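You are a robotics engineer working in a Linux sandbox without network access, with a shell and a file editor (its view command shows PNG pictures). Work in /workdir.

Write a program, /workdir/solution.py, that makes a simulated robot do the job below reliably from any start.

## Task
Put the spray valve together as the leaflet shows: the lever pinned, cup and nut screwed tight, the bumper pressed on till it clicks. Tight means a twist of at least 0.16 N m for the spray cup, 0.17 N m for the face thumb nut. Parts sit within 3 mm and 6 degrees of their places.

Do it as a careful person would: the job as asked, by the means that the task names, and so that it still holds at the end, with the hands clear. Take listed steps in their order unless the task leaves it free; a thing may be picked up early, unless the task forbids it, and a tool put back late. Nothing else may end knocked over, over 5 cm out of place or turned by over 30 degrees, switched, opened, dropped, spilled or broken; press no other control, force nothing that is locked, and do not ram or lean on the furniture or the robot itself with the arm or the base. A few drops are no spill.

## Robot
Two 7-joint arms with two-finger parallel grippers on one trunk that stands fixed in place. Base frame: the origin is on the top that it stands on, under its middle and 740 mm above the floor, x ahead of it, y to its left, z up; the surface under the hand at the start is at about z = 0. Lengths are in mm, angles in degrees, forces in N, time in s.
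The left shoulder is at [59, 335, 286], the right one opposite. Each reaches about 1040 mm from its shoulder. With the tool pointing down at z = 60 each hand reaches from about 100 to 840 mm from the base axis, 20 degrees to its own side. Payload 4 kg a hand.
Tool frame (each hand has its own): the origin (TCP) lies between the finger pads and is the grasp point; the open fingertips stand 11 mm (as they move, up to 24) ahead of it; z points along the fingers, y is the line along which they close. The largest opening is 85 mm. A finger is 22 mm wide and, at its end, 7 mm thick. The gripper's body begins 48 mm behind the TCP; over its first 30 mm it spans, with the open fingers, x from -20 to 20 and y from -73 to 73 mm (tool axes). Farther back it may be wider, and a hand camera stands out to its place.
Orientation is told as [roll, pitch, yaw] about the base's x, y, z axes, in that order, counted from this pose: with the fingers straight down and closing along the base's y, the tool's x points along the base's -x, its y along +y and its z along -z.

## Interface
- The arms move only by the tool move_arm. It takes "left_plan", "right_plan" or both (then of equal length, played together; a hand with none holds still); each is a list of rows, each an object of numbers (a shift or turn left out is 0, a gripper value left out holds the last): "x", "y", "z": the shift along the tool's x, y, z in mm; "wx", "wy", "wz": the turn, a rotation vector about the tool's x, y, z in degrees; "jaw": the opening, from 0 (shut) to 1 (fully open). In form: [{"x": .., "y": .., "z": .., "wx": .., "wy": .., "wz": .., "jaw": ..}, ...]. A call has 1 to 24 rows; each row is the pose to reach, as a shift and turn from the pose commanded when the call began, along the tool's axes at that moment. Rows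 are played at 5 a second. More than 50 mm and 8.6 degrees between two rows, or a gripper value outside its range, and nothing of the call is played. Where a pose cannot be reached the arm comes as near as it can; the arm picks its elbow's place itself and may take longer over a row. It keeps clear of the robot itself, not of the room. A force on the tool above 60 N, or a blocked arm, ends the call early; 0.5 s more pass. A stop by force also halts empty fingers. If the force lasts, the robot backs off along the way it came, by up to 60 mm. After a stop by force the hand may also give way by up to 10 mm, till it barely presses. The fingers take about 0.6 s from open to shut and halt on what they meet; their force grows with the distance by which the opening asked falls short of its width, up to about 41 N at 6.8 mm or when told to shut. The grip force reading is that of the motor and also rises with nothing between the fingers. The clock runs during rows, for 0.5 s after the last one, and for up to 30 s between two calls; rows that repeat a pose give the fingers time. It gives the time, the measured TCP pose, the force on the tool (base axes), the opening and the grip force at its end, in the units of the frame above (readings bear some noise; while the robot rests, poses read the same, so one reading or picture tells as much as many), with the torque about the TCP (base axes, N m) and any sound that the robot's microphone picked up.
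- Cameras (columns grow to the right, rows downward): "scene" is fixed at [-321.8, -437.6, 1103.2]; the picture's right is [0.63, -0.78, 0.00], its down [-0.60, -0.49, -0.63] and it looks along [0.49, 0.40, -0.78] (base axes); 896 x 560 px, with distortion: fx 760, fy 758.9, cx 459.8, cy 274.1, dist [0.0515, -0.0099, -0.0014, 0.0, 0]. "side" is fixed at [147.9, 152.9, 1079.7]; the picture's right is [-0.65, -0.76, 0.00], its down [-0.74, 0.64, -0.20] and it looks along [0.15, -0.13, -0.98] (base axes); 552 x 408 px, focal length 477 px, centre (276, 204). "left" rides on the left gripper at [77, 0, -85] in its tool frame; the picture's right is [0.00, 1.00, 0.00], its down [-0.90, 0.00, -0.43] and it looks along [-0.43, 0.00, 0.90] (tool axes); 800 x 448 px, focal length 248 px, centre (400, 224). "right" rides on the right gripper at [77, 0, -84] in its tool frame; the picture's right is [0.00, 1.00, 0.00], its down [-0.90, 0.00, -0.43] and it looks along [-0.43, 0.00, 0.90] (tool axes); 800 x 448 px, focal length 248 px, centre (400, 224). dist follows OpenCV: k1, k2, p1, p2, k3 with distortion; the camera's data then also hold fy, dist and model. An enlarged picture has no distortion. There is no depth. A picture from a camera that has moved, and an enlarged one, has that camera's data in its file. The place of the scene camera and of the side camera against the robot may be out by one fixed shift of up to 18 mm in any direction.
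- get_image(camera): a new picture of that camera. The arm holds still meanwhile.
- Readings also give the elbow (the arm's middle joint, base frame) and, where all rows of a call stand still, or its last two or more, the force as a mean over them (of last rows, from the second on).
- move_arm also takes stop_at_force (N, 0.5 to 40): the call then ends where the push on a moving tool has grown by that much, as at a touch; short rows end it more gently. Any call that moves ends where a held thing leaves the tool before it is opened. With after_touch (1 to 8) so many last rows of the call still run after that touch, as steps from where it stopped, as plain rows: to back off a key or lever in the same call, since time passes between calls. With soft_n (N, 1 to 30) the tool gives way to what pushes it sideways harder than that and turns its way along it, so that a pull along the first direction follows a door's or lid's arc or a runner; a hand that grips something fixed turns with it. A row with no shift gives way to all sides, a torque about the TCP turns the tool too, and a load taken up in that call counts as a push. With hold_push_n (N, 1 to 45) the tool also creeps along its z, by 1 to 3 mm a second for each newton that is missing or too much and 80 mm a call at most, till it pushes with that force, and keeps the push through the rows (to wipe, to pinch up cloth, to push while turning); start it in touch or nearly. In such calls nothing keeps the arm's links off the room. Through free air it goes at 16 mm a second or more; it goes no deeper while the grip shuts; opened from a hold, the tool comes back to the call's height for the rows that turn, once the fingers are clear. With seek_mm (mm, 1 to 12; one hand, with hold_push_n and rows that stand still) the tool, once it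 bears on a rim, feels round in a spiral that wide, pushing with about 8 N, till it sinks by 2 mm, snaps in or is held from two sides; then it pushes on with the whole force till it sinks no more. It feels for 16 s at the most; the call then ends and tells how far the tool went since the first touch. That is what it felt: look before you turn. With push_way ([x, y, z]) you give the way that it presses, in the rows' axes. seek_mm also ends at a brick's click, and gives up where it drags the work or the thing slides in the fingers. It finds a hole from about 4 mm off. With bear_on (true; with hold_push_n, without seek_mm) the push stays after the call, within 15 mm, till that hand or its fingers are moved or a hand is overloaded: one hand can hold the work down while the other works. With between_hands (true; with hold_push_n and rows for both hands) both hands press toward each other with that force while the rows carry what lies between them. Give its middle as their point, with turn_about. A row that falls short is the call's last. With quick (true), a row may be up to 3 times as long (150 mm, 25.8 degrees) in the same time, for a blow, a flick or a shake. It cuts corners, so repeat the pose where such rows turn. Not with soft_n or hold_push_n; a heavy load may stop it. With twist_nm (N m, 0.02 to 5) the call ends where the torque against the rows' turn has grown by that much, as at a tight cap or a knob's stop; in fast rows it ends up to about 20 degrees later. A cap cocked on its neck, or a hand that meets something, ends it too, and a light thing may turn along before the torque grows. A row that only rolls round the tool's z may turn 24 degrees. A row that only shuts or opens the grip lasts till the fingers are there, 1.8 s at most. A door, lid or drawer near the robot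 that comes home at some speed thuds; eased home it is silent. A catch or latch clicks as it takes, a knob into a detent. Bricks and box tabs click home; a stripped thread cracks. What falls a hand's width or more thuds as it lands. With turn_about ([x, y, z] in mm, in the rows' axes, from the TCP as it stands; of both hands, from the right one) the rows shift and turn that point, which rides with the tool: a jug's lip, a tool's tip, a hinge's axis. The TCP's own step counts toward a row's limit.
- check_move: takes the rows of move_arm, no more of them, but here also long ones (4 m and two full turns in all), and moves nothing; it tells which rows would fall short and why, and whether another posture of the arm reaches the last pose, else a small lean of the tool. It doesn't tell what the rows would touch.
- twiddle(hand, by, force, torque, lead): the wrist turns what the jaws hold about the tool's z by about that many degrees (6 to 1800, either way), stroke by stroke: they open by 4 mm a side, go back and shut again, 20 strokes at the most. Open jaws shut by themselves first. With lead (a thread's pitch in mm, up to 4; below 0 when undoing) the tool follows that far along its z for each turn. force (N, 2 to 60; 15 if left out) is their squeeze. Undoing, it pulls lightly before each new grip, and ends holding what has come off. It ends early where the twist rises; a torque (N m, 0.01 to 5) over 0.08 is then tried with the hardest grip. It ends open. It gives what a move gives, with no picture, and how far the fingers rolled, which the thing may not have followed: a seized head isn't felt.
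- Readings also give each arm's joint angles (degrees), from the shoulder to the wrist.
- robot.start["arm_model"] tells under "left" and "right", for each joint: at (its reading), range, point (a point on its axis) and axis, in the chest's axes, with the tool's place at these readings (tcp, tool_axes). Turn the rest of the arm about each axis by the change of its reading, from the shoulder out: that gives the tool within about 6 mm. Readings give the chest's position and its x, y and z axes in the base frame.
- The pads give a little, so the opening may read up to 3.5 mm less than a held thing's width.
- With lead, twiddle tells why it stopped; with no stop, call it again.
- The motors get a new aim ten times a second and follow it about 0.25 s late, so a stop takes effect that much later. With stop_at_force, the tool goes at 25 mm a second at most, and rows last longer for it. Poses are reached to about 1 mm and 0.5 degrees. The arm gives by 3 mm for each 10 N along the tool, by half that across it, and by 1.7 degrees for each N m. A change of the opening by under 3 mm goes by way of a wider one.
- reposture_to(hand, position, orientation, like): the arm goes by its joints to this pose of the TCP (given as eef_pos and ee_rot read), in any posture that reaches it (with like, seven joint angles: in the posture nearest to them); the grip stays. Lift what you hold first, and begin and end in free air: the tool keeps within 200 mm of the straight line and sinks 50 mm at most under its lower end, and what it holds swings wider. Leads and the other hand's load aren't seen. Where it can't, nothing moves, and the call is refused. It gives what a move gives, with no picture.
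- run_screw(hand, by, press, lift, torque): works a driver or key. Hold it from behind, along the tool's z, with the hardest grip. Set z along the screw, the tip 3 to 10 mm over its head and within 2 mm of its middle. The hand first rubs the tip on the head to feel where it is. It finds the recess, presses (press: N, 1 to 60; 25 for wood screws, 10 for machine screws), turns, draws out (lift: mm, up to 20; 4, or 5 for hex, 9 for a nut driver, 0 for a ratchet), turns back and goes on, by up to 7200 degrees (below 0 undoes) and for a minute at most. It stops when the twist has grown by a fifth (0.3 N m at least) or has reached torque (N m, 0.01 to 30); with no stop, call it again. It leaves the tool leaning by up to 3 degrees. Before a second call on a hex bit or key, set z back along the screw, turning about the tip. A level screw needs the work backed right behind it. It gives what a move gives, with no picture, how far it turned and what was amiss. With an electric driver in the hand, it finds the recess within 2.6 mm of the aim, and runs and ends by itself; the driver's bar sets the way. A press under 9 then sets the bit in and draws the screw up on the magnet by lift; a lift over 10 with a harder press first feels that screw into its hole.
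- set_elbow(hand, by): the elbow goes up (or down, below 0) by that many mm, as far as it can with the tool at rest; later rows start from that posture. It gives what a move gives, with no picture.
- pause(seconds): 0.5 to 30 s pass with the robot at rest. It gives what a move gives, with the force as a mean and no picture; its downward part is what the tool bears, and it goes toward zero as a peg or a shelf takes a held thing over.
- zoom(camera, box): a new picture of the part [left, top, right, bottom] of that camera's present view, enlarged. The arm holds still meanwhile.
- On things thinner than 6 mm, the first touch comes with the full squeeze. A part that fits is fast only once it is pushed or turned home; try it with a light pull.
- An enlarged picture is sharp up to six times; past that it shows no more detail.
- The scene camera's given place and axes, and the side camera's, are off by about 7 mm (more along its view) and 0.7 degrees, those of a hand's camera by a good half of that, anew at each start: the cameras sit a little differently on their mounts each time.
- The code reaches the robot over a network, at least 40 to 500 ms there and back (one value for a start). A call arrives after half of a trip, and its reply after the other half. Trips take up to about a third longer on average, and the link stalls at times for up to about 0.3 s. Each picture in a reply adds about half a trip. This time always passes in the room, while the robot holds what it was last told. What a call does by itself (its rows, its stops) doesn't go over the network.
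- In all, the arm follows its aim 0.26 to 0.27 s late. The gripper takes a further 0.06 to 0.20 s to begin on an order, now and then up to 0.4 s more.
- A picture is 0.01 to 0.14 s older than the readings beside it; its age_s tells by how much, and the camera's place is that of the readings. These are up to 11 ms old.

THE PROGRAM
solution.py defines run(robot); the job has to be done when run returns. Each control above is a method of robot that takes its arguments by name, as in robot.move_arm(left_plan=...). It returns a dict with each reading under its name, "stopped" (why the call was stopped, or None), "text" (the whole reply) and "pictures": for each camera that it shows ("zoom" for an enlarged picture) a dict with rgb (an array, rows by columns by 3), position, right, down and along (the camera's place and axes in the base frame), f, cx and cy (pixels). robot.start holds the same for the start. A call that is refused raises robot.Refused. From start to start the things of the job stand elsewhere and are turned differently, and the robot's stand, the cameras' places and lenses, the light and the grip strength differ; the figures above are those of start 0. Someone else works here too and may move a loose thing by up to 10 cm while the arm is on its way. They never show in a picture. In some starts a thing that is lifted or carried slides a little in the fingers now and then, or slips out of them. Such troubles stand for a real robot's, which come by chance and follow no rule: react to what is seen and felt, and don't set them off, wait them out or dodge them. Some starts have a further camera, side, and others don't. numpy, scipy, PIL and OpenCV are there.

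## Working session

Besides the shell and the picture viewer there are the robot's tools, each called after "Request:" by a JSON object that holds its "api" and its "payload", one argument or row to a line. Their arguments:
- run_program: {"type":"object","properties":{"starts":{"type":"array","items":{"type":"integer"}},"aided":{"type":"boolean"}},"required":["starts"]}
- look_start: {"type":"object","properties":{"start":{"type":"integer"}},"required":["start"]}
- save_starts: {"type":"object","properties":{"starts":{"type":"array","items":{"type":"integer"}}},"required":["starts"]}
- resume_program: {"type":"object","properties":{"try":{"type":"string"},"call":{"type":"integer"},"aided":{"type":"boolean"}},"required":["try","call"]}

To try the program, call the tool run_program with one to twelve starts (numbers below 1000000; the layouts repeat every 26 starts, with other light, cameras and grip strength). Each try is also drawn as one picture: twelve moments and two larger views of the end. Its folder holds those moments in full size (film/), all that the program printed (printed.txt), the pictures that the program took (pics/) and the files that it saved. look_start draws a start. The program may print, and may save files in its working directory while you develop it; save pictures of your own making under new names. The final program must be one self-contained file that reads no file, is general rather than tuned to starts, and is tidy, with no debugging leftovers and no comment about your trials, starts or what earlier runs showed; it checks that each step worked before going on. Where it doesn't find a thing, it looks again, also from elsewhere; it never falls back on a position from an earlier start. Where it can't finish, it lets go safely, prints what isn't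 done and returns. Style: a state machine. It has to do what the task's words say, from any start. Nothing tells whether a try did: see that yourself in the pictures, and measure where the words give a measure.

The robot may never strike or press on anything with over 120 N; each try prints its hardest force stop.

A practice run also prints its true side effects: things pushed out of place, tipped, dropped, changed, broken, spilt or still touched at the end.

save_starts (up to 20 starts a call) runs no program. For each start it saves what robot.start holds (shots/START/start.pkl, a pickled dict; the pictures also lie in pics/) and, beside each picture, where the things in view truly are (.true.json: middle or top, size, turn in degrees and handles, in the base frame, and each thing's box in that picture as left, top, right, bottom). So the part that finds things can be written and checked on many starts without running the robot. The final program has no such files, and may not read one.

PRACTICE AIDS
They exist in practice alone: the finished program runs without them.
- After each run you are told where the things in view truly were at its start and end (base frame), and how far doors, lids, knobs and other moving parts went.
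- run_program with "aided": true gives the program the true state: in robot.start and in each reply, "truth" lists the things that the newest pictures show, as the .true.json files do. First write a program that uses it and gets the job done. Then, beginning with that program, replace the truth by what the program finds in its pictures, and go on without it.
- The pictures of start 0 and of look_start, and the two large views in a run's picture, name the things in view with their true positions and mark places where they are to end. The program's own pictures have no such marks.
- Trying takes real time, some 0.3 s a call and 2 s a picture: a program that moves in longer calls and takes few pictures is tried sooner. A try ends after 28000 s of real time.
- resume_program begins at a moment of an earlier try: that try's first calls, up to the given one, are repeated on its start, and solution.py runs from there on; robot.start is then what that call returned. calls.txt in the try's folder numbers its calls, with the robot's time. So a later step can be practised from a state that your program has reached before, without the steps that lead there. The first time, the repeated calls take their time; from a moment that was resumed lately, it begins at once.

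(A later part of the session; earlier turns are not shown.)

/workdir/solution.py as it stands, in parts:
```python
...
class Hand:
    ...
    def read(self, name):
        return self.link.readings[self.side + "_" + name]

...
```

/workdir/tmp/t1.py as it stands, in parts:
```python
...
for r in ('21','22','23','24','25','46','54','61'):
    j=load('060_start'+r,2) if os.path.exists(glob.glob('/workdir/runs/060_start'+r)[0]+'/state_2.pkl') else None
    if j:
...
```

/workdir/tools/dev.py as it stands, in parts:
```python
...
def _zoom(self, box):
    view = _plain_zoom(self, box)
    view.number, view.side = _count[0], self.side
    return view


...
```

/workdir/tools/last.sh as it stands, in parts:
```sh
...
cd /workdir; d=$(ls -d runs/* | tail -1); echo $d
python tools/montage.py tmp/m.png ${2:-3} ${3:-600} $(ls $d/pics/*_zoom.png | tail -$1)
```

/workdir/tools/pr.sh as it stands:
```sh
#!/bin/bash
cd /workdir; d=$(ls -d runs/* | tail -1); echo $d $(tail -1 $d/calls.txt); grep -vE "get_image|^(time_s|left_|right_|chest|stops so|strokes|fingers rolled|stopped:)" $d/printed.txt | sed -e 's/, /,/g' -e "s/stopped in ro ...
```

```bash
cd /workdir; cat src/f_*.py src/g_*.py src/i_*.py
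```

```text
# ------------------------------------------------------------------ shapes
# A shape is a list of pieces, each a flat outline that is either turned on a lathe or drawn out to a prism.

ALONG_X, ALONG_Y = turn(Y, 90.0) @ turn(Z, 90.0), turn(X, -90.0) @ turn(Z, -90.0)


class Piece:
    """Something with edges to be seen, which also hides what lies behind it."""
    GRID = 8.0
    paint = "plain"

    def __init__(self, outline, T, weight):
        self.outline, self.pose, self.weight = np.array(outline, float), T, weight
        self.inverse = inverse(T)
        self.origin = self.outline.min(0) - 1.0
        self.mask = np.zeros(((np.ptp(self.outline, axis=0) + 2.0) * self.GRID).astype(int)[::-1], np.uint8)
        cv2.fillPoly(self.mask, [np.round((self.outline - self.origin) * self.GRID).astype(np.int32)], 1)
        self.mask = cv2.erode(self.mask, np.ones((3, 3), np.uint8))

    def within(self, u, v):
        columns = np.clip((u - self.origin[0]) * self.GRID + 0.5, 0, self.mask.shape[1] - 1).astype(int)
        rows = np.clip((v - self.origin[1]) * self.GRID + 0.5, 0, self.mask.shape[0] - 1).astype(int)
        return self.mask[rows, columns] > 0

    def moved(self, T):
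        piece = copy.copy(self)
        piece.pose, piece.inverse = T @ self.pose, self.inverse @ inverse(T)
        return piece

    def skin(self):
        return np.vstack([strokes[:, :3] for strokes, _ in self.edges(1e4 * Z, 4.0)])

    @staticmethod
    def stroke(a, b, spacing):
        count = int(norm(b - a) / spacing) + 1
        return np.hstack([a + np.outer((np.arange(count) + 0.5) / count, b - a), np.tile(unit(b - a), (count, 1))])


class Lathe(Piece):
    """Rows of (radius, z, weight of the edge there) turned about z; the last row joins the first."""

    def __init__(self, rows, T=np.eye(4), weight=1.0):
        self.rows = np.array(rows, float)
        super().__init__(np.where(self.rows[:, :2] * [1, 0] + [0, 1] == 0, -1.0, self.rows[:, :2]), T, weight)

    def holds(self, p):
        return self.within(np.hypot(p[..., 0], p[..., 1]), p[..., 2])

    def edges(self, eye, spacing):
        for (r, z, weight), (r2, z2, _) in zip(self.rows, np.roll(self.rows, -1, 0)):
            if r > 0:
                a = np.linspace(0, 2 * np.pi, int(2 * np.pi * r / spacing) + 8, endpoint=False)
                yield np.stack([r * np.cos(a), r * np.sin(a), z + 0 * a, -np.sin(a), np.cos(a), 0 * a], 1), weight
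            if min(r, r2) > 0 and z2 - z > 1.5 and self.weight > 0:
                graze = (r + (eye[2] - z) * (r2 - r) / (z2 - z)) / max(np.hypot(*eye[:2]), 1e-6)
                for side in (-1, 1) if abs(graze) < 0.9 else ():
                    out = heading(bearing(eye) + side * np.degrees(np.arccos(graze)))
                    yield self.stroke(r * out + z * Z, r2 * out + z2 * Z, spacing), self.weight


class Hoop(Lathe):
    """A ring of round wire."""

    def __init__(self, radius, wire):
        super().__init__([(radius + wire * heading(a)[0], wire * heading(a)[1], 0) for a in range(0, 360, 30)])
        self.radius, self.wire = radius, wire

    def skin(self):
        return np.vstack([super().skin() + self.wire * Z, super().skin() - self.wire * Z])

    def edges(self, eye, spacing):
        out = np.array([heading(a) for a in np.arange(0, 360, np.degrees(spacing / self.radius))])
        along = np.cross(Z, out)
        aside = unit(np.cross(along, eye - self.radius * out))
        return ((np.hstack([self.radius * out + side * self.wire * aside, along]), 1.0) for side in (-1, 1))


class Prism(Piece):
    """An outline in x and y drawn out from one z to another."""

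    def __init__(self, outline, first, last, T=np.eye(4), weight=1.0):
        super().__init__(outline, T, weight)
        self.ends = first, last

    def holds(self, p):
        return self.within(p[..., 0], p[..., 1]) & (p[..., 2] > self.ends[0] + 0.15) & (p[..., 2] < self.ends[1] - 0.15)

    def edges(self, eye, spacing):
        corners = np.hstack([self.outline, np.zeros((len(self.outline), 1))])
        for before, a, b in zip(np.roll(corners, 1, 0), corners, np.roll(corners, -1, 0)) if self.weight > 0 else ():
            for z in self.ends:
                yield self.stroke(a + z * Z, b + z * Z, spacing), self.weight
            if angle_between(a - before, b - a) > 35.0:
                yield self.stroke(a + self.ends[0] * Z, a + self.ends[1] * Z, spacing), self.weight


class Wire(Piece):
    """Bare edges, each given by its two ends."""

    def __init__(self, ends):
        self.ends = np.array(ends, float).reshape(-1, 2, 3)
        super().__init__(self.ends.reshape(-1, 3)[:, :2], np.eye(4), 1.0)

    def holds(self, p):
        return np.zeros(p.shape[:-1], bool)

    def edges(self, eye, spacing):
        return ((self.stroke(a, b, spacing), 1.0) for a, b in self.ends)


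def brick(low, high, T=np.eye(4), weight=1.0):
    return Prism([low[:2], (high[0], low[1]), high[:2], (low[0], high[1])], low[2], high[2], T, weight)


def polygon(sides, across):
    """A regular outline with a flat toward +x."""
    return [across / 2 / np.cos(np.pi / sides) * heading((k + 0.5) * 360.0 / sides)[:2] for k in range(sides)]


def tube(inner, outer, first, last, T=np.eye(4), weight=1.0):
    return Lathe([(inner, first, weight), (outer, first, weight), (outer, last, weight), (inner, last, weight)], T, weight)


def painted(paint, piece):
    piece.paint = paint
    return piece


SIGHT_STEPS = np.cumsum(0.45 * 1.09 ** np.arange(44))


def hidden(points, eye, scenery):
    """Which points the eye cannot see; scenery: pairs of a shape and its pose."""
    reach = np.linalg.norm(eye - points, axis=1)[:, None, None]
    steps = points[:, None] + np.minimum(SIGHT_STEPS[:, None], reach - 15.0) * unit(eye - points)[:, None]
    covered = np.zeros(len(points), bool)
    for shape, T in scenery:
        for piece in shape:
            covered |= piece.holds(carry(piece.inverse @ inverse(T), steps)).any(1)
    return covered


def contour(shape, T, view, spacing, scenery=()):
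    """The edges of a shape that a view should show: points and directions in the shape's frame, and weights."""
    found = []
    for piece in shape:
        for strokes, weight in piece.edges(carry(piece.inverse @ inverse(T), view.eye), spacing):
            points, directions = carry(piece.pose, strokes[:, :3]), strokes[:, 3:] @ piece.pose[:3, :3].T
            found.append(np.column_stack([points, directions, np.full(len(strokes), weight)]))
    found = np.vstack(found)
    found = found[(found[:, 6] > 0) & view.contains(view.project(carry(T, found[:, :3])), 4.0)]
    found = found[~hidden(carry(T, found[:, :3]), view.eye, [(shape, T), *scenery])]
    return found[:, :3], found[:, 3:6], found[:, 6]


# ----------------------------------------------------------------- fitting

class Edges:
    """The edges of a picture at about one scale (in pixels)."""
    BINS = 8

    def __init__(self, rgb, blur):
        lab = cv2.cvtColor(rgb.astype(np.float32) / 255.0, cv2.COLOR_RGB2Lab)
        lab[..., 0] *= 70.0 / max(float(np.percentile(lab[::4, ::4, 0], 90)), 35.0)
        smooth = cv2.GaussianBlur(lab, (0, 0), blur)
        gain = 2.5 * np.hypot(blur, 1.0) / 8.0
        self.slopes = [cv2.Sobel(smooth, cv2.CV_32F, *order, scale=gain) for order in ((1, 0), (0, 1))]

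    @staticmethod
    def merit(contrast):
        return contrast ** 2 / (contrast ** 2 + 5.0 ** 2) * (0.7 + 0.3 * np.minimum(contrast / 30.0, 1.0))

    def across(self, pixels, normals, reach):
        """For each pixel, the offsets of the edges that cross its normal and their merits."""
        offsets = np.arange(-reach - 1, reach + 2, dtype=float)
        places = pixels[:, None] + offsets[:, None] * normals[:, None]
        du, dv = (sample(slope, places) for slope in self.slopes)
        nu, nv = normals[:, None, :1], normals[:, None, 1:]
        strength, sideways = np.linalg.norm(du * nu + dv * nv, axis=2), np.linalg.norm(dv * nu - du * nv, axis=2)
        low, middle, high = strength[:, :-2], strength[:, 1:-1], strength[:, 2:]
        peak = (middle >= low) & (middle > high) & (middle > 1.5 * sideways[:, 1:-1])
        fine = 0.5 * (high - low) / np.maximum(2 * middle - low - high, 1e-6)
        return offsets[1:-1] + np.clip(fine, -0.5, 0.5), self.merit(middle) * peak

    def nearness(self, spread):
        """For each direction of a normal, a map that is high near edges of that direction."""
        du, dv = self.slopes
        uu, uv, vv = (du * du).sum(2), (du * dv).sum(2), (dv * dv).sum(2)
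        angle = 0.5 * np.arctan2(2 * uv, uu - vv)
        strength = np.sqrt(0.5 * (uu + vv + np.hypot(2 * uv, uu - vv)))
        u, v = np.meshgrid(*(np.arange(n, dtype=np.float32) for n in strength.shape[::-1]))
        beside = [cv2.remap(strength, u + s * np.cos(angle), v + s * np.sin(angle), cv2.INTER_LINEAR) for s in (-1, 1)]
        ridge = self.merit(strength) * (strength >= np.maximum(*beside))
        size = 2 * int(round(spread / 2)) + 1
        maps = []
        for k in range(self.BINS):
            fitting = ridge * (np.abs(np.cos(angle - np.pi * k / self.BINS)) > np.cos(np.radians(20.0)))
            grown = cv2.dilate(fitting.astype(np.float32), cv2.getStructuringElement(cv2.MORPH_ELLIPSE, (size, size)))
            maps.append(cv2.GaussianBlur(grown, (0, 0), 0.3 * spread + 0.3))
        return np.array(maps)


def nudged(T, frame, amounts):
    """T shifted (first three amounts) and turned (last three) in the axes of frame, about its origin."""
    return frame @ placed(turn(amounts[3:]), amounts[:3]) @ inverse(frame) @ T


def scale_at(view, point):
    """Pixels for each mm at a point."""
    return view.focal[0] / max((point - view.eye) @ view.pose[:3, 2], 20.0)


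def normals_of(view, points, directions):
    pixels = view.project(points)
    along = view.project(points + 0.05 * directions) - pixels
    return pixels, unit(along)[:, ::-1] * [1, -1]


def pixel_rates(view, points, frame):
    """How the points' pixels move with each of the six amounts of nudged()."""
    pixels = view.project(points)
    return np.stack([(view.project(carry(nudged(np.eye(4), frame, 0.05 * e), points)) - pixels) / 0.05
                     for e in np.eye(6)], -1)


class Fit:
    """A shape laid onto some views. spans: how far it may be off, in the six amounts of nudged()."""

    def __init__(self, shape, T, views, spans, frame=None, scenery=(), grain=0.25):
        self.shape, self.views, self.scenery = shape, views, scenery
        self.start, self.frame = T, T if frame is None else frame
        self.spans, self.spread = np.array(spans, float), 1.5
        self.size = max(np.ptp(piece.outline, axis=0).max() for piece in shape)
        self.scales = [scale_at(view, self.frame[:3, 3]) for view in views]
        self.grains = [max(grain * scale, 1.0) for scale in self.scales]
        self.edges = [Edges(view.rgb, np.clip(0.4 * g, 0.8, 2.5)) for view, g in zip(views, self.grains)]
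        tries = [self.refine(amounts) for amounts in self.search()]
        self.support, amounts = max(tries, key=lambda t: t[0] - 0.02 * self.strain(t[1]))
        self.pose = nudged(T, self.frame, amounts)

    def strain(self, amounts):
        return np.sum((amounts / np.maximum(self.spans, 1e-6)) ** 2, -1)

    def contours(self, T, coarse=1.0):
        return [contour(self.shape, T, view, coarse * max(self.size / 60.0, 3.0 / scale),
                        [*self.scenery, *fingers_in(view)]) for view, scale in zip(self.views, self.scales)]

    def search(self):
        """The few most promising amounts within the spans."""
        looks = []
        for view, (points, directions, weights) in zip(self.views, self.contours(self.start, 1.6)):
            points = carry(self.start, points)
            pixels, normals = normals_of(view, points, directions @ self.start[:3, :3].T)
            bins = np.round(np.arctan2(normals[:, 1], normals[:, 0]) / np.pi * Edges.BINS).astype(int) % Edges.BINS
            looks.append((pixels, pixel_rates(view, points, self.frame), bins, weights))
        rates = np.vstack([look[1].reshape(-1, 6) / g for look, g in zip(looks, self.grains)])
        if len(rates) < 16:
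            return [np.zeros(6)]
        _, sizes, modes = np.linalg.svd(rates * self.spans / np.sqrt(len(rates) / 2), full_matrices=False)
        while np.prod(2 * np.floor(1.1 * sizes / self.spread) + 1) > 5000:
            self.spread *= 1.15
        axes = [self.spread / size * np.arange(-n, n + 1) for size, n in zip(sizes + 1e-9, np.floor(1.1 * sizes / self.spread))]
        grid = np.stack(np.meshgrid(*axes, indexing="ij"), -1)
        amounts = grid.reshape(-1, 6) @ modes * self.spans
        scores, total = np.zeros(len(amounts)), sum(look[3].sum() for look in looks)
        for view, edges, g, (pixels, rates, bins, weights) in zip(self.views, self.edges, self.grains, looks):
            maps = edges.nearness(self.spread * g)
            places = np.clip(pixels + np.tensordot(amounts, rates, (1, 2)) + 0.5, 0, view.size - 1).astype(int)
            scores += maps[bins, places[..., 1], places[..., 0]] @ weights / total
        scores = (scores - 0.02 * self.strain(amounts)).reshape(grid.shape[:-1])
        peaks = np.flatnonzero(scores == ndimage.maximum_filter(scores, 3, mode="nearest"))
        return amounts[peaks[np.argsort(-scores.ravel()[peaks])[:3]]]

    def refine(self, amounts):
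        """Pull the contour onto the nearest edges; gives the support and the amounts."""
        for stage, slack in enumerate(np.geomspace(self.spread, 0.8, 4)):
            T = nudged(self.start, self.frame, amounts)
            if stage in (0, 2):
                contours = self.contours(T)
            rows = []
            for view, edges, g, (points, directions, weight) in zip(self.views, self.edges, self.grains, contours):
                points = carry(T, points)
                pixels, normals = normals_of(view, points, directions @ T[:3, :3].T)
                offset, merit = edges.across(pixels, normals, int(3 * slack * max(self.grains)) + 1)
                rows.append((np.einsum("nk,nkj->nj", normals, pixel_rates(view, points, self.frame)) / g, offset / g, merit, weight))
            rates, offsets, merits, weights = map(np.concatenate, zip(*rows))
            if len(rates) < 8:
                return 0.0, amounts
            step, each = np.zeros(6), np.arange(len(rates))
            for _ in range(5):
                pulls = merits * np.exp(-0.5 * ((offsets - (rates @ step)[:, None]) / slack) ** 2)
                best = pulls.argmax(1)
                pull = pulls[each, best] * weights * (40.0 / weights.sum() / slack ** 2)
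                stiffness = 1.0 / np.maximum(self.spans, 1e-6) ** 2
                step = np.linalg.solve(rates.T @ (rates * pull[:, None]) + np.diag(stiffness),
                                       rates.T @ (pull * offsets[each, best]) - stiffness * amounts)
            amounts = amounts + step
        return float(np.average(pulls[each, best], weights=weights)), amounts


def fingers(tool, opening):
    """A hand's fingers, as scenery."""
    return [(FINGER, tool @ turn(Z, side) @ shift(0.0, opening / 2, tip_reach(opening))) for side in (0.0, 180.0)]


def fingers_in(view):
    return [] if view.opening is None else fingers(view.tool, view.opening)


FINGER = [Prism([(-0.3, 0.5), (9, 0.5), (9, -5), (14, -9), (16, -30), (36, -50), (36, -75), (-0.3, -75)], -11.8, 11.8, ALONG_X)]

GRIPPER_EDGES = np.array([
    [11.0, -49.2, -1.7, 11.0, -49.21, -25.62], [10.83, -44.19, 5.36, 10.85, -44.22, -25.6],
    [9.23, -50.43, 10.12, 9.45, -44.44, 9.76], [-11.0, -42.65, 6.01, -11.0, -42.65, -25.57],
    [-11.97, -45.77, -25.56, -12.07, -42.95, -25.45], [9.89, -14.81, -48.14, 9.91, -7.7, -48.14],
    [9.88, -7.02, -48.37, 9.96, -0.67, -50.12], [6.8, -56.2, -11.12, 6.64, -56.34, -22.52],
    [6.84, -48.5, -26.16, 6.61, -44.7, -25.97], [6.73, -54.3, 4.66, 6.41, -56.4, 0.46]])


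def mount_error(view):
    """How a hand's camera sits on its mount, from a view of its own open gripper; with the fit's support."""
    gripper = [Wire([GRIPPER_EDGES, GRIPPER_EDGES * [1, -1, 1, 1, -1, 1]])]
    view.pose, view.opening, tool = view.given, None, view.given @ inverse(MOUNT)
    frame = placed(view.given, tool[:3, 3])
    rough = max((Fit(gripper, nudged(tool, frame, np.array([0, 0, depth, 0, 0, 0.0])), [view], [6, 10, 3, 0.3, 0.3, 0.3],
                     frame, grain=0.5) for depth in range(-15, 16, 5)), key=lambda fit: fit.support)
    fine = Fit(gripper, rough.pose, [view], [1.5, 1.5, 3, 1, 1, 1], frame, grain=0.15)
    return inverse(view.given) @ tool @ inverse(fine.pose) @ view.given, fine.support


# ----------------------------------------------------------------- finding

PAINTS = ("plain", "white", "grey", "black", "green", "red", "orange", "brass")
SURE, DOUBTFUL, FAINT = 0.3, 0.17, 0.06  # merits of a sighting


def paint_maps(rgb, whole=None):
    """For each paint, how much each pixel looks like it (0 to 1); whole: the picture that rgb is a piece of."""
    hue, saturation, value = cv2.split(cv2.cvtColor(cv2.blur(rgb, (2, 2)).astype(np.float32), cv2.COLOR_RGB2HSV))
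    bright = np.percentile((rgb if whole is None else whole)[::6, ::6].max(2), 85)

    def ramp(x, nothing, full):
        return np.clip((x - nothing) / (full - nothing), 0.0, 1.0)

    def tint(first, last):
        return vivid * ramp(np.abs(wrap(hue - (first + last) / 2)), (last - first) / 2 + 4.0, (last - first) / 2)

    vivid = ramp(saturation, 0.28, 0.42) * ramp(value, 15.0, 30.0)
    plain = 1.0 - vivid
    return [plain, plain * ramp(value, 0.6 * bright, 0.8 * bright), plain * ramp(value, 0.8 * bright, 0.7 * bright),
            plain * ramp(value, 90.0, 60.0), tint(125, 170), tint(-10, 10), tint(12, 27), tint(34, 64)]


def surface(part, T, eye, count=26):
    """Where sight lines on a grid over the part meet it, the paint there (-1 where they pass by) and their gaps to it."""
    centre = part.centre(T)
    along = unit(centre - eye)
    across = swing(Z, along)[:3, :2]
    flat = (carry(T, part.skin) - centre) @ across
    margin = 0.2 * np.ptp(flat, axis=0).min() + 2.0
    low, high = flat.min(0) - margin, flat.max(0) + margin
    step = np.sqrt(np.prod(high - low)) / count
    grid = np.stack(np.meshgrid(*(np.arange(a, b, step) for a, b in zip(low, high))), -1)
    targets = centre + grid.reshape(-1, 2) @ across.T
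    depths = np.linspace(-part.radius, part.radius, int(np.clip(2.0 * part.radius, 30, 120)))
    steps = targets[:, None] + depths[:, None] * unit(targets - eye)[:, None]
    paints = np.full(steps.shape[:2], -1)
    for piece in part.shape:
        paints[piece.holds(carry(piece.inverse @ inverse(T), steps))] = PAINTS.index(piece.paint)
    each, first = np.arange(len(steps)), (paints >= 0).argmax(1)
    paints = paints[each, first]
    gaps = ndimage.distance_transform_edt(paints.reshape(grid.shape[:2]) < 0).ravel() * step
    near = gaps <= max(margin, step)
    return np.where(paints[:, None] >= 0, steps[each, first], targets)[near], paints[near], gaps[near]


def paint_tests(paints, gaps):
    """Rows of (point, paint, weight): each paint should lie where the part shows it, a vivid one not beside it."""
    tests = []
    for paint in np.unique(paints[paints >= 0]):
        inside, beside = np.flatnonzero(paints == paint), np.flatnonzero(gaps > 1.0)
        share = 1.0 if paint == 0 else 2.0
        tests += [(k, paint, share / len(inside)) for k in inside]
        tests += [(k, paint, -share / len(beside)) for k in beside if PAINTS[paint] not in ("plain", "white")]
    tests = np.array(tests or [(0, 0, 1.0)])
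    return tests[:, 0].astype(int), tests[:, 1].astype(int), tests[:, 2] / np.maximum(tests[:, 2], 0).sum()


def likeness(part, T, views, scenery=()):
    """How well the colours in some views agree with the part at a pose (1 at best); a view counts by how much it shows."""
    scores, shares = [1.0], [1e-4]
    for view in views:
        points, paints, gaps = surface(part, T, view.eye)
        seen = view.contains(view.project(points)) & ~hidden(points, view.eye, [*scenery, *fingers_in(view)])
        if np.any(paints[seen] >= 0):
            index, paint, weights = paint_tests(paints[seen], gaps[seen])
            values = np.array([sample(image, view.project(points[seen])) for image in view.paints])
            scores.append(max(values[paint, index] @ weights, 0.0))
            shares.append(seen[paints >= 0].mean() ** 2)
    return float(np.average(scores, weights=shares))


def shows_paint(part, paint, T, views, scenery):
    """Whether a paint is seen at most of the places where the part would show it."""
    shares = []
    for view in views:
        points, paints, _ = surface(part, T, view.eye)
        points = points[(paints == PAINTS.index(paint)) & ~hidden(points, view.eye, scenery)]
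        shares += list(sample(view.paints[PAINTS.index(paint)], view.project(points)))
    return sum(shares) >= 0.45 * len(shares)


def seems_reversed(part, T, views):
    """Whether the dark marks of a part's top are missing there, or are seen at its bottom."""
    votes = 0.0
    for view in views:
        facing = unit(view.eye - part.centre(T)) @ T[:3, 2]
        circles = [carry(T, [radius * heading(a) + (facing > 0) * part.high[2] * Z for a in range(0, 360, 4)]) for radius in MARKS[part]]
        shades = [sample(view.rgb.max(2), view.project(circle)) for circle in circles]
        votes += facing ** 3 * np.clip(0.75 - np.percentile(shades[0], 25) / max(np.percentile(shades, 75), 1.0), -0.2, 0.2)
    return votes < 0.0


class Chart:
    """A view redrawn as if its camera had looked straight down, ready to be searched; pixel: its size on the table."""
    BORDER = 100

    def __init__(self, view, pixel):
        self.eye, self.pixel = view.eye, pixel
        corners = view.on_level(np.array([(0, 0), (0, 1), (1, 0), (1, 1)]) * view.size, 0.0)[:, :2]
        self.low = np.maximum(corners.min(0), self.eye[:2] - self.eye[2] * 1.1)
        high = np.minimum(corners.max(0), self.eye[:2] + self.eye[2] * 1.1)
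        x, y = np.meshgrid(*(np.arange(a, b, pixel, dtype=np.float32) for a, b in zip(self.low, high)))
        pixels = view.project(np.stack([x, y, 0 * x], -1)).astype(np.float32)
        self.inside = view.contains(pixels)
        soft = cv2.GaussianBlur(view.rgb, (0, 0), max(0.4 * pixel * view.focal[0] / self.eye[2], 0.3))
        rgb = cv2.remap(soft, pixels, None, cv2.INTER_LINEAR, borderMode=cv2.BORDER_REPLICATE)
        maps = (*Edges(rgb, 0.8).nearness(3.0), *paint_maps(rgb))
        self.maps = np.array([np.pad(np.uint8(255.0 * m * self.inside), self.BORDER) for m in maps])

    def template(self, part, T):
        """Points that stand for a part seen from above: on edges (with their normals), then on paints; their weights."""
        above = View({"position": part.centre(T) * [1, 1, 0] + self.eye[2] * Z, "right": X, "down": -Y, "along": -Z,
                      "f": 100.0, "cx": 200.0, "cy": 200.0, "rgb": np.zeros((400, 400, 3))})
        points, directions, weights = contour(part.shape, T, above, part.radius / 25.0)
        keep = np.linspace(0, len(points) - 1, min(len(points), 72)).astype(int)
        normals = np.array([bearing(d) + 90.0 for d in directions[keep] @ T[:3, :3].T])
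        spots, paints, gaps = surface(part, T, above.eye, 13)
        index, paint, shares = paint_tests(paints, gaps)
        weights = np.concatenate([weights[keep] / weights[keep].sum(), 0.6 * shares]) / 1.6 / 255.0
        return np.vstack([carry(T, points[keep]), spots[index]]), normals, Edges.BINS + paint, weights.astype(np.float32)

    def scan(self, part, rest, allowed, count=4):
        """The likeliest poses of a part that lies so, with scores; allowed tells of places whether it may be there."""
        rest = raised(rest, np.mean(part.levels))
        points, normals, paints, weights = self.template(part, rest)
        gains = self.eye[2] / (self.eye[2] - points[:, 2:]) / self.pixel
        wanted = self.inside.copy()
        for paint in np.unique(paints[paints >= Edges.BINS + PAINTS.index("black")]):
            found = cv2.erode(self.maps[paint], np.ones((2, 2)))[self.BORDER:-self.BORDER, self.BORDER:-self.BORDER]
            wanted &= cv2.dilate(found, np.ones((2 * int(part.radius / self.pixel) + 1,) * 2)) > 128
        cells = np.argwhere(wanted[::2, ::2])
        places = self.eye[:2] + (self.low + 2 * self.pixel * cells[:, ::-1] - self.eye[:2]) / gains.mean() / self.pixel
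        free = allowed(np.column_stack([places, np.full(len(places), part.centre(rest)[2])]))
        cells, places = cells[free], places[free]
        if not len(cells):
            return []
        yaws = np.arange(*part.yaws, np.degrees(2.5 * self.pixel / part.radius)) if part.has_yaw(rest) else [0.0]
        strides = np.array([1, self.maps.shape[2]])
        offsets = np.array([np.round(carry(turn(Z, yaw), points)[:, :2] * gains).astype(int) @ strides + self.maps[0].size
                            * np.concatenate([np.round((normals + yaw) / 180.0 * Edges.BINS).astype(int) % Edges.BINS, paints])
                            for yaw in yaws])

        def rate(batch, some):
            bases = (batch[:, None] - self.eye[:2]) * gains[some] + (self.eye[:2] - self.low) / self.pixel + self.BORDER
            bases = np.round(bases).astype(int) @ strides
            return np.stack([self.maps.take(bases + offset[some], mode="clip").astype(np.float32) @ weights[some]
                             for offset in offsets], 1)

        rough = np.concatenate([rate(places[k:k + 2000], slice(0, None, 5)).max(1) for k in range(0, len(places), 2000)])
        shortlist = np.argsort(-rough)[:2500]
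        scores, chosen = rate(places[shortlist], slice(None)), []
        for k in np.argsort(-scores.max(1))[:400]:
            T = shift(*places[shortlist[k]]) @ turn(Z, yaws[scores[k].argmax()]) @ rest
            if len(chosen) < count and all(norm(part.centre(T) - part.centre(U)) > 7.0 * self.pixel for _, U in chosen):
                chosen.append((float(scores[k].max()), T))
        return chosen


class Survey:
    """Some views of the table from above, in which parts are sought."""

    def __init__(self, views):
        self.views, self.charts = views, {}

    def candidates(self, part, rests, allowed, known):
        """Rows of (score, view, pose), the best first; known: parts with their poses, which hide what is behind them."""
        pixel = 0.8 if part.radius < 22.0 or part.round_about is Z else 1.6 if part.radius < 100.0 else 3.2
        found = []
        for view in self.views:
            if (view, pixel) not in self.charts:
                self.charts[view, pixel] = Chart(view, pixel)
            covered = np.zeros(view.size[::-1], np.uint8)
            for other, T in known:
                for outline in other.hulls:
                    if other is part or carry(T, outline)[:, 2].max() > (20.0 if other.radius > 100.0 else 0.0):
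                        cv2.fillConvexPoly(covered, cv2.convexHull(view.project(carry(T, outline)).astype(np.int32)), 1)

            def free(places):
                return allowed(places) & (sample(covered, view.project(places)) == 0)

            found += [(score, view, T) for rest in rests for score, T in self.charts[view, pixel].scan(part, rest, free)]
        return sorted(found, key=lambda row: -row[0]), pixel

    @staticmethod
    def rate(part, T, view, pixel):
        """A candidate laid onto a view: its merit, its pose and the view."""
        spans = [2 * pixel, 2 * pixel, np.ptp(part.levels) / 2, 0, 0, part.has_yaw(T) * 150.0 * pixel / part.radius]
        window = view.around(carry(T, part.skin), 30)
        window.paints = paint_maps(window.rgb, view.rgb)
        fit = Fit(part.shape, T, [window], spans, shift(*part.centre(T)), grain=max(0.6, 0.4 * pixel))
        return fit.support * likeness(part, fit.pose, [window]), fit.pose, view

    def find(self, part, allowed, known, rests=None, look_again=None):
        """The best sighting of a part; look_again, if given, enlarges a piece of a view and so settles doubts."""
        found, pixel = self.candidates(part, rests or part.rests[:1], allowed, known)
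        rows = [self.rate(part, about(shift(*part.centre(T)), turn(Z, yaw)) @ T, view, pixel)
                for score, view, T in found[:5] if score >= 0.8 * found[0][0]
                for yaw in ((0.0, 180.0) if part.has_yaw(T) and np.ptp(part.yaws) > 180.0 else (0.0,))]
        rows.sort(key=lambda row: -row[0])
        if look_again and rows and rows[0][0] < SURE:
            rows = [self.rate(part, T, look_again(view, carry(T, part.skin)), pixel) for merit, T, view in rows[:3] if merit > FAINT]
        return max(rows, key=lambda row: row[0], default=(0.0, None, None))
```

```bash
cd /workdir; python - <<'EOF'
p='/workdir/src/a_geometry.py'
s=open(p).read()
if not s.startswith('"""'):
    open(p,'w').write('''"""Puts the spray valve together in the order of its leaflet.

Things are found by laying their shapes onto the pictures of the two hand cameras. The class Job, at the end, is the
state machine; what comes before it is what it works with: geometry, hands, sight, grips and fetching.
"""
'''+s)
EOF
cat src/[a-z]_*.py | grep -v 'print("NOTE' > solution.py; python tools/lint.py; python -m py_compile solution.py; grep -n "print(\|open(" solution.py; wc -l solution.py; rm -rf tmp/src_062; cp -r src tmp/src_062; cp solution.py tmp/solution_062.py
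```

```text
undefined set()
unused defs []
unused names [] unused attrs set() unused imports set()
unknown attrs set()
unused local edges {'eye'}
unused local edges {'eye'}
long lines []
1704:                print(trouble)
2145:                print("In %s: %s" % (state, trouble))
2154:        print("Not done: " + undone if undone else "The spray valve is put together.")
2678 solution.py
```

Request:
{"api": "run_program", "payload": {
  "starts": [59,60,62,63,64,65,66,67]
}}

```text
start 59: the program ran to its end; ended at 1243 s after 478 calls; force stops 0; side effects: none; picture: runs/062_start59/film.png
truly, at the start (base frame, mm): spray valve body middle [163.0, -68.0, 90.0], turned -123.0 degrees; hold-open ring middle [349.0, 277.0, 15.0], turned -85.0 degrees; valve cartridge middle [238.0, 150.0, 19.0], turned 5.0 degrees; squeeze lever middle [308.0, -279.0, 20.0], turned -90.0 degrees; pivot pin middle [236.0, 258.0, 18.0], turned -85.0 degrees; mesh strainer middle [257.0, 202.0, 11.0], turned 147.0 degrees; flow restrictor middle [379.0, 216.0, 9.0], turned 71.0 degrees; face gasket middle [330.0, -390.0, 15.0], turned -90.0 degrees; spray face middle [426.0, -172.0, 6.0], turned 100.0 degrees; spray cup middle [483.0, -407.0, 27.0], turned -53.0 degrees; face thumb nut middle [251.0, -448.0, 12.0], turned -176.0 degrees; rubber bumper middle [436.0, -54.0, 11.0], turned 16.0 degrees; spray valve leaflet middle [625.0, -40.0, 133.0], turned -90.0 degrees; grey parts tray middle [340.0, -335.0, 7.0], turned -90.0 degrees; grey parts tray middle [324.0, 215.0, 9.0], turned -85.0 degrees
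truly, at the end (base frame, mm): spray valve body middle [300.0, -2.0, 90.0], turned 0.0 degrees; hold-open ring middle [301.0, -2.0, 22.0], turned -51.0 degrees; valve cartridge middle [322.0, -2.0, 130.0], turned -158.0 degrees; squeeze lever middle [346.0, -2.0, 104.0], turned 0.0 degrees; pivot pin middle [338.0, -9.0, 158.0], turned 0.0 degrees; mesh strainer middle [300.0, -2.0, 163.0], turned 141.0 degrees; flow restrictor middle [299.0, -2.0, 175.0], turned 78.0 degrees; face gasket middle [300.0, -1.0, 190.0], turned -94.0 degrees; spray face middle [300.0, -2.0, 198.0], turned 134.0 degrees; spray cup middle [300.0, -2.0, 191.0], turned 96.0 degrees; face thumb nut middle [300.0, -2.0, 212.0], turned -146.0 degrees; rubber bumper middle [300.0, -2.0, 195.0], turned 26.0 degrees; red tape gun middle [248.0, 660.0, 29.0], turned 0.0 degrees; grey parts tray middle [340.0, -335.0, 7.0], turned -90.0 degrees
The spray valve is put together.

start 60: the program ran to its end; ended at 1194 s after 501 calls; force stops 0; side effects: none; picture: runs/062_start60/film.png
truly, at the start (base frame, mm): spray valve body middle [495.0, 14.0, 90.0], turned -95.0 degrees; hold-open ring middle [420.0, 315.0, 15.0], turned -90.0 degrees; valve cartridge middle [299.0, 198.0, 19.0], turned 0.0 degrees; squeeze lever middle [358.0, -306.0, 20.0], turned -91.0 degrees; pivot pin middle [306.0, 305.0, 18.0], turned -90.0 degrees; mesh strainer middle [196.0, 165.0, 7.0], turned -151.0 degrees; flow restrictor middle [522.0, 298.0, 9.0], turned -98.0 degrees; face gasket middle [378.0, -417.0, 15.0], turned -91.0 degrees; spray face middle [526.0, -184.0, 6.0], turned -10.0 degrees; spray cup middle [291.0, -170.0, 23.0], turned -19.0 degrees; face thumb nut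 middle [352.0, -100.0, 8.0], turned 0.0 degrees; rubber bumper middle [302.0, -4.0, 11.0], turned 23.0 degrees; grey parts tray middle [390.0, 255.0, 9.0], turned -90.0 degrees; spray valve leaflet middle [675.0, -40.0, 133.0], turned -90.0 degrees; grey parts tray middle [389.0, -362.0, 7.0], turned -91.0 degrees
truly, at the end (base frame, mm): spray valve body middle [340.0, 42.0, 90.0], turned 0.0 degrees; hold-open ring middle [339.0, 41.0, 22.0], turned 55.0 degrees; valve cartridge middle [362.0, 42.0, 130.0], turned -90.0 degrees; squeeze lever middle [386.0, 43.0, 104.0], turned 0.0 degrees; pivot pin middle [378.0, 35.0, 158.0], turned 0.0 degrees; mesh strainer middle [340.0, 43.0, 163.0], turned 179.0 degrees; flow restrictor middle [340.0, 43.0, 175.0], turned 117.0 degrees; face gasket middle [340.0, 42.0, 190.0], turned 0.0 degrees; spray face middle [340.0, 43.0, 198.0], turned 19.0 degrees; spray cup middle [340.0, 42.0, 191.0], turned -104.0 degrees; face thumb nut middle [340.0, 42.0, 212.0], turned -31.0 degrees; rubber bumper middle [340.0, 42.0, 195.0], turned 3.0 degrees; red tape gun middle [299.0, 660.0, 29.0], turned 0.0 degrees; grey parts tray middle [389.0, -362.0, 7.0], turned -91.0 degrees; grey parts tray middle [390.0, 255.0, 9.0], turned -90.0 degrees
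The spray valve is put together.

start 62: the program ran to its end; ended at 1227 s after 519 calls; force stops 0; side effects: none; picture: runs/062_start62/film.png
truly, at the start (base frame, mm): spray valve body middle [397.0, 96.0, 90.0], turned -173.0 degrees; hold-open ring middle [333.0, 455.0, 15.0], turned -89.0 degrees; valve cartridge middle [214.0, 337.0, 19.0], turned 1.0 degrees; squeeze lever middle [308.0, -129.0, 20.0], turned -90.0 degrees; pivot pin middle [219.0, 444.0, 18.0], turned -89.0 degrees; mesh strainer middle [218.0, 282.0, 11.0], turned 120.0 degrees; flow restrictor middle [190.0, 191.0, 5.0], turned -125.0 degrees; face gasket middle [330.0, -240.0, 15.0], turned -90.0 degrees; spray face middle [310.0, -359.0, 6.0], turned 57.0 degrees; spray cup middle [247.0, -212.0, 27.0], turned -105.0 degrees; face thumb nut middle [144.0, 116.0, 8.0], turned -3.0 degrees; rubber bumper middle [438.0, 319.0, 15.0], turned -93.0 degrees; spray valve leaflet middle [604.0, 192.0, 133.0], turned -91.0 degrees; grey parts tray middle [340.0, -185.0, 7.0], turned -90.0 degrees; grey parts tray middle [304.0, 395.0, 9.0], turned -89.0 degrees
truly, at the end (base frame, mm): spray valve body middle [338.0, 59.0, 90.0], turned -1.0 degrees; hold-open ring middle [337.0, 60.0, 22.0], turned -56.0 degrees; valve cartridge middle [360.0, 59.0, 130.0], turned 161.0 degrees; squeeze lever middle [384.0, 58.0, 104.0], turned -1.0 degrees; pivot pin middle [376.0, 52.0, 158.0], turned -1.0 degrees; mesh strainer middle [338.0, 59.0, 163.0], turned 120.0 degrees; flow restrictor middle [337.0, 59.0, 175.0], turned -141.0 degrees; face gasket middle [337.0, 59.0, 190.0], turned -167.0 degrees; spray face middle [338.0, 59.0, 198.0], turned 82.0 degrees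; spray cup middle [338.0, 59.0, 191.0], turned 116.0 degrees; face thumb nut middle [338.0, 59.0, 212.0], turned -124.0 degrees; rubber bumper middle [338.0, 59.0, 195.0], turned -74.0 degrees; grey parts tray middle [304.0, 395.0, 9.0], turned -89.0 degrees
The spray valve is put together.

start 63: the program ran to its end; ended at 1085 s after 471 calls; force stops 0; side effects: none; picture: runs/062_start63/film.png
truly, at the start (base frame, mm): spray valve body middle [309.0, 59.0, 90.0], turned 101.0 degrees; hold-open ring middle [420.0, 415.0, 15.0], turned -90.0 degrees; valve cartridge middle [299.0, 298.0, 19.0], turned 0.0 degrees; squeeze lever middle [361.0, -161.0, 20.0], turned -90.0 degrees; pivot pin middle [306.0, 405.0, 18.0], turned -90.0 degrees; mesh strainer middle [291.0, 237.0, 11.0], turned -147.0 degrees; flow restrictor middle [109.0, 220.0, 5.0], turned 71.0 degrees; face gasket middle [384.0, -272.0, 15.0], turned -90.0 degrees; spray face middle [531.0, -235.0, 10.0], turned -40.0 degrees; spray cup middle [208.0, -95.0, 24.0], turned -167.0 degrees; face thumb nut middle [456.0, -142.0, 12.0], turned 71.0 degrees; rubber bumper middle [502.0, 79.0, 11.0], turned 115.0 degrees; grey parts tray middle [394.0, -217.0, 7.0], turned -90.0 degrees; grey parts tray middle [390.0, 355.0, 9.0], turned -90.0 degrees; spray valve leaflet middle [675.0, 60.0, 133.0], turned -90.0 degrees
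truly, at the end (base frame, mm): spray valve body middle [340.0, 60.0, 90.0], turned 3.0 degrees; hold-open ring middle [342.0, 60.0, 22.0], turned -129.0 degrees; valve cartridge middle [362.0, 61.0, 130.0], turned -140.0 degrees; squeeze lever middle [386.0, 62.0, 104.0], turned 3.0 degrees; pivot pin middle [378.0, 55.0, 158.0], turned 3.0 degrees; mesh strainer middle [340.0, 60.0, 163.0], turned -148.0 degrees; flow restrictor middle [340.0, 60.0, 175.0], turned 47.0 degrees; face gasket middle [340.0, 60.0, 190.0], turned -165.0 degrees; spray face middle [340.0, 60.0, 198.0], turned -87.0 degrees; spray cup middle [340.0, 60.0, 191.0], turned -104.0 degrees; face thumb nut middle [340.0, 60.0, 212.0], turned 137.0 degrees; rubber bumper middle [340.0, 60.0, 195.0], turned 98.0 degrees; grey parts tray middle [390.0, 355.0, 9.0], turned -90.0 degrees; red tape gun middle [299.0, 760.0, 29.0], turned 0.0 degrees
In centre_ring: the ring lay 2.6 mm off
The spray valve is put together.

start 64: the program ran to its end; ended at 1233 s after 528 calls; force stops 0; side effects: none; picture: runs/062_start64/film.png
truly, at the start (base frame, mm): spray valve body middle [468.0, 110.0, 90.0], turned -107.0 degrees; hold-open ring middle [412.0, 562.0, 15.0], turned -98.0 degrees; valve cartridge middle [277.0, 462.0, 19.0], turned -8.0 degrees; squeeze lever middle [357.0, -79.0, 20.0], turned -90.0 degrees; pivot pin middle [298.0, 567.0, 18.0], turned -98.0 degrees; mesh strainer middle [299.0, 154.0, 7.0], turned -110.0 degrees; flow restrictor middle [258.0, 226.0, 5.0], turned -10.0 degrees; face gasket middle [380.0, -190.0, 15.0], turned -90.0 degrees; spray face middle [300.0, 67.0, 6.0], turned 162.0 degrees; spray cup middle [241.0, -243.0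, 27.0], turned 16.0 degrees; face thumb nut middle [514.0, -132.0, 12.0], turned 178.0 degrees; rubber bumper middle [358.0, 284.0, 11.0], turned -155.0 degrees; spray valve leaflet middle [675.0, 160.0, 133.0], turned -90.0 degrees; grey parts tray middle [390.0, -135.0, 7.0], turned -90.0 degrees; grey parts tray middle [375.0, 507.0, 9.0], turned -98.0 degrees
truly, at the end (base frame, mm): spray valve body middle [397.0, 160.0, 90.0], turned -1.0 degrees; hold-open ring middle [397.0, 159.0, 22.0], turned -124.0 degrees; valve cartridge middle [419.0, 160.0, 130.0], turned -162.0 degrees; squeeze lever middle [444.0, 160.0, 104.0], turned -1.0 degrees; pivot pin middle [435.0, 153.0, 158.0], turned -1.0 degrees; mesh strainer middle [398.0, 161.0, 163.0], turned -151.0 degrees; flow restrictor middle [398.0, 159.0, 175.0], turned -1.0 degrees; face gasket middle [397.0, 159.0, 190.0], turned -65.0 degrees; spray face middle [398.0, 160.0, 198.0], turned -171.0 degrees; spray cup middle [397.0, 160.0, 191.0], turned 133.0 degrees; face thumb nut middle [397.0, 160.0, 212.0], turned -34.0 degrees; rubber bumper middle [397.0, 160.0, 195.0], turned 114.0 degrees; grey parts tray middle [375.0, 506.0, 9.0], turned -98.0 degrees
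truly, parts that move: brown carton right wall turns from 90 (shut) to 0 (open) degrees: 2 at the start, 2 to 2 on the way, 2 at the end; brown carton back top flap turns from 90 (shut) to 0 (open) degrees: 0 at the start, 0 to 0 on the way, 0 at the end
In stand_body: the valve body is not seen where it should be
In check_seat: the face gasket does not sit in its place
The spray valve is put together.

start 65: the program ran to its end; ended at 1423 s after 583 calls; force stops 0; side effects: none; picture: runs/062_start65/film.png
truly, at the start (base frame, mm): spray valve body middle [351.0, -26.0, 90.0], turned -18.0 degrees; hold-open ring middle [383.0, 374.0, 15.0], turned -90.0 degrees; valve cartridge middle [263.0, 256.0, 19.0], turned 0.0 degrees; squeeze lever middle [359.0, -231.0, 20.0], turned -91.0 degrees; pivot pin middle [269.0, 364.0, 18.0], turned -90.0 degrees; mesh strainer middle [542.0, 52.0, 7.0], turned -91.0 degrees; flow restrictor middle [229.0, 57.0, 5.0], turned -54.0 degrees; face gasket middle [380.0, -341.0, 15.0], turned -91.0 degrees; spray face middle [485.0, -187.0, 10.0], turned -149.0 degrees; spray cup middle [275.0, -303.0, 27.0], turned -73.0 degrees; face thumb nut middle [429.0, -393.0, 12.0], turned 108.0 degrees; rubber bumper middle [435.0, 221.0, 15.0], turned -8.0 degrees; grey parts tray middle [391.0, -287.0, 7.0], turned -91.0 degrees; spray valve leaflet middle [675.0, 10.0, 133.0], turned -90.0 degrees
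truly, at the end (base frame, mm): spray valve body middle [360.0, 61.0, 90.0], turned -1.0 degrees; hold-open ring middle [360.0, 63.0, 22.0], turned -126.0 degrees; valve cartridge middle [382.0, 61.0, 130.0], turned 168.0 degrees; squeeze lever middle [406.0, 61.0, 104.0], turned -1.0 degrees; pivot pin middle [398.0, 54.0, 158.0], turned -1.0 degrees; mesh strainer middle [360.0, 61.0, 163.0], turned 173.0 degrees; flow restrictor middle [359.0, 62.0, 175.0], turned -38.0 degrees; face gasket middle [360.0, 62.0, 190.0], turned -17.0 degrees; spray face middle [360.0, 62.0, 198.0], turned -23.0 degrees; spray cup middle [360.0, 61.0, 191.0], turned -175.0 degrees; face thumb nut middle [360.0, 61.0, 212.0], turned -151.0 degrees; rubber bumper middle [360.0, 61.0, 195.0], turned -107.0 degrees; grey parts tray middle [353.0, 314.0, 9.0], turned -90.0 degrees; red tape gun middle [298.0, 710.0, 29.0], turned 0.0 degrees; grey parts tray middle [391.0, -287.0, 7.0], turned -91.0 degrees
truly, parts that move: brown carton right wall turns from 90 (shut) to 0 (open) degrees: 2 at the start, 2 to 2 on the way, 2 at the end
In stand_body: the valve body is not seen where it should be
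In centre_ring: the ring lay 2.2 mm off
In check_seat: the face gasket does not sit in its place
The spray valve is put together.

start 66: the program ran to its end; ended at 1609 s after 704 calls; force stops 0; side effects: none; picture: runs/062_start66/film.png
truly, at the start (base frame, mm): spray valve body middle [190.0, 94.0, 90.0], turned -50.0 degrees; hold-open ring middle [320.0, 415.0, 15.0], turned -90.0 degrees; valve cartridge middle [199.0, 298.0, 19.0], turned 0.0 degrees; squeeze lever middle [257.0, -179.0, 20.0], turned -90.0 degrees; pivot pin middle [206.0, 405.0, 18.0], turned -90.0 degrees; mesh strainer middle [326.0, 26.0, 7.0], turned 32.0 degrees; flow restrictor middle [181.0, 542.0, 5.0], turned 170.0 degrees; face gasket middle [280.0, -290.0, 15.0], turned -90.0 degrees; spray face middle [199.0, -63.0, 6.0], turned 65.0 degrees; spray cup middle [76.0, -88.0, 23.0], turned 30.0 degrees; face thumb nut middle [175.0, -298.0, 12.0], turned -24.0 degrees; rubber bumper middle [386.0, 170.0, 11.0], turned 61.0 degrees; spray valve leaflet middle [575.0, 60.0, 133.0], turned -90.0 degrees; grey parts tray middle [290.0, 355.0, 9.0], turned -90.0 degrees; grey parts tray middle [290.0, -235.0, 7.0], turned -90.0 degrees; red tape gun middle [199.0, 760.0, 29.0], turned 0.0 degrees
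truly, at the end (base frame, mm): spray valve body middle [236.0, 138.0, 90.0], turned 1.0 degrees; hold-open ring middle [237.0, 139.0, 22.0], turned 126.0 degrees; valve cartridge middle [259.0, 139.0, 130.0], turned -89.0 degrees; squeeze lever middle [283.0, 138.0, 104.0], turned 0.0 degrees; pivot pin middle [275.0, 132.0, 158.0], turned 0.0 degrees; mesh strainer middle [236.0, 138.0, 163.0], turned -30.0 degrees; face gasket middle [237.0, 139.0, 190.0], turned -167.0 degrees; spray face middle [237.0, 138.0, 198.0], turned 101.0 degrees; spray cup middle [236.0, 138.0, 191.0], turned 102.0 degrees; face thumb nut middle [236.0, 138.0, 212.0], turned -4.0 degrees; rubber bumper middle [236.0, 138.0, 195.0], turned 70.0 degrees; grey parts tray middle [290.0, 355.0, 9.0], turned -90.0 degrees
truly, parts that move: brown carton right wall turns from 90 (shut) to 0 (open) degrees: 2 at the start, 2 to 2 on the way, 2 at the end; brown carton right top flap turns from 90 (shut) to 0 (open) degrees: -0 at the start, -0 to -0 on the way, -0 at the end; brown carton right bottom flap turns from 90 (shut) to 0 (open) degrees: -0 at the start, -0 to -0 on the way, -0 at the end
In centre_ring: the ring lay 2.5 mm off
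In centre_ring: the ring lay 2.1 mm off
In pin_lever: the lever does not go between the hinge's ears
In start_thread: the face thumb nut is not seen where it should be
The spray valve is put together.

start 67: the program ran to its end; ended at 1299 s after 570 calls; force stops 0; side effects: none; picture: runs/062_start67/film.png
truly, at the start (base frame, mm): spray valve body middle [212.0, 116.0, 90.0], turned -99.0 degrees; hold-open ring middle [401.0, 411.0, 15.0], turned -89.0 degrees; valve cartridge middle [282.0, 292.0, 19.0], turned 1.0 degrees; squeeze lever middle [358.0, -179.0, 20.0], turned -90.0 degrees; pivot pin middle [287.0, 400.0, 18.0], turned -89.0 degrees; mesh strainer middle [277.0, 533.0, 7.0], turned 75.0 degrees; flow restrictor middle [421.0, 183.0, 5.0], turned 143.0 degrees; face gasket middle [380.0, -290.0, 15.0], turned -90.0 degrees; spray face middle [512.0, 9.0, 6.0], turned -43.0 degrees; spray cup middle [488.0, -308.0, 27.0], turned 52.0 degrees; face thumb nut middle [327.0, -288.0, 12.0], turned 48.0 degrees; rubber bumper middle [414.0, 309.0, 15.0], turned 16.0 degrees; grey parts tray middle [390.0, -235.0, 7.0], turned -90.0 degrees; spray valve leaflet middle [675.0, 60.0, 133.0], turned -90.0 degrees; grey parts tray middle [372.0, 351.0, 9.0], turned -89.0 degrees
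truly, at the end (base frame, mm): spray valve body middle [342.0, 61.0, 90.0], turned 0.0 degrees; hold-open ring middle [342.0, 60.0, 22.0], turned -54.0 degrees; valve cartridge middle [364.0, 60.0, 130.0], turned 174.0 degrees; squeeze lever middle [388.0, 60.0, 104.0], turned 0.0 degrees; pivot pin middle [380.0, 54.0, 158.0], turned 0.0 degrees; face gasket middle [341.0, 61.0, 190.0], turned -83.0 degrees; spray face middle [342.0, 61.0, 198.0], turned -56.0 degrees; spray cup middle [342.0, 61.0, 191.0], turned -115.0 degrees; face thumb nut middle [342.0, 61.0, 212.0], turned -101.0 degrees; rubber bumper middle [342.0, 61.0, 195.0], turned -3.0 degrees; grey parts tray middle [372.0, 351.0, 9.0], turned -89.0 degrees; red tape gun middle [298.0, 760.0, 29.0], turned 0.0 degrees
truly, parts that move: brown carton right wall turns from 90 (shut) to 0 (open) degrees: 2 at the start, 2 to 2 on the way, 2 at the end; brown carton right bottom flap turns from 90 (shut) to 0 (open) degrees: -0 at the start, -0 to -0 on the way, -0 at the end
In thread_ring: the hold-open ring has left the fingers
In pin_lever: the squeeze lever has left the fingers
In drop_in: the fingers did not get hold of the face gasket
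The spray valve is put together.
```

```bash
cd /workdir/tmp; head -5 ../runs/062_start67/calls.txt; grep -n twiddle ../runs/062_start6[67]/calls.txt | cut -c1-200; cat > cs.py <<'EOF'
import sys,glob,os,cv2,numpy as np
rows=[]
for r in sys.argv[1:]:
    d='/workdir/runs/'+r
    L=[l.split() for l in open(d+'/calls.txt')]
    L=[l for l in L if l and l[0].isdigit()]
    tw=[int(l[0]) for l in L if 'twiddle' in l][0]
    calls=[int(l[0]) for l in L if l[-1]=='zoom']
    pics=sorted(glob.glob(d+'/pics/*_zoom.png'),key=lambda f:int(os.path.basename(f).split('_')[0]))
    sel=[n for n in calls if n<tw][-21:-1]
    ims=[]
    for n in sel:
        im=cv2.imread(pics[calls.index(n)-len(calls)]); h,w=im.shape[:2]
        im=cv2.resize(im[:,w//2-h//2:w//2+h//2],(160,160),interpolation=cv2.INTER_AREA)
        cv2.putText(im,'%s #%d'%(r[9:],n),(3,14),0,0.45,(0,0,255),1); ims.append(im)
    rows+=[np.hstack(ims[:10]),np.hstack(ims[10:])]
cv2.imwrite('m.png',np.vstack(rows))
EOF
python cs.py 062_start66 062_start67
```

```text
1 0.1 s zoom
2 1.1 s zoom
3 4.2 s reposture_to
4 4.4 s get_image
5 4.7 s zoom
../runs/062_start66/calls.txt:500:500 1031.7 s twiddle
../runs/062_start66/calls.txt:506:506 1061.1 s twiddle
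../runs/062_start66/calls.txt:643:643 1410.4 s twiddle
../runs/062_start66/calls.txt:649:649 1487.2 s twiddle
../runs/062_start66/calls.txt:655:655 1531.3 s twiddle
../runs/062_start67/calls.txt:388:388 810.2 s twiddle
../runs/062_start67/calls.txt:514:514 1097.1 s twiddle
../runs/062_start67/calls.txt:518:518 1160.8 s twiddle
../runs/062_start67/calls.txt:524:524 1217.1 s twiddle
```

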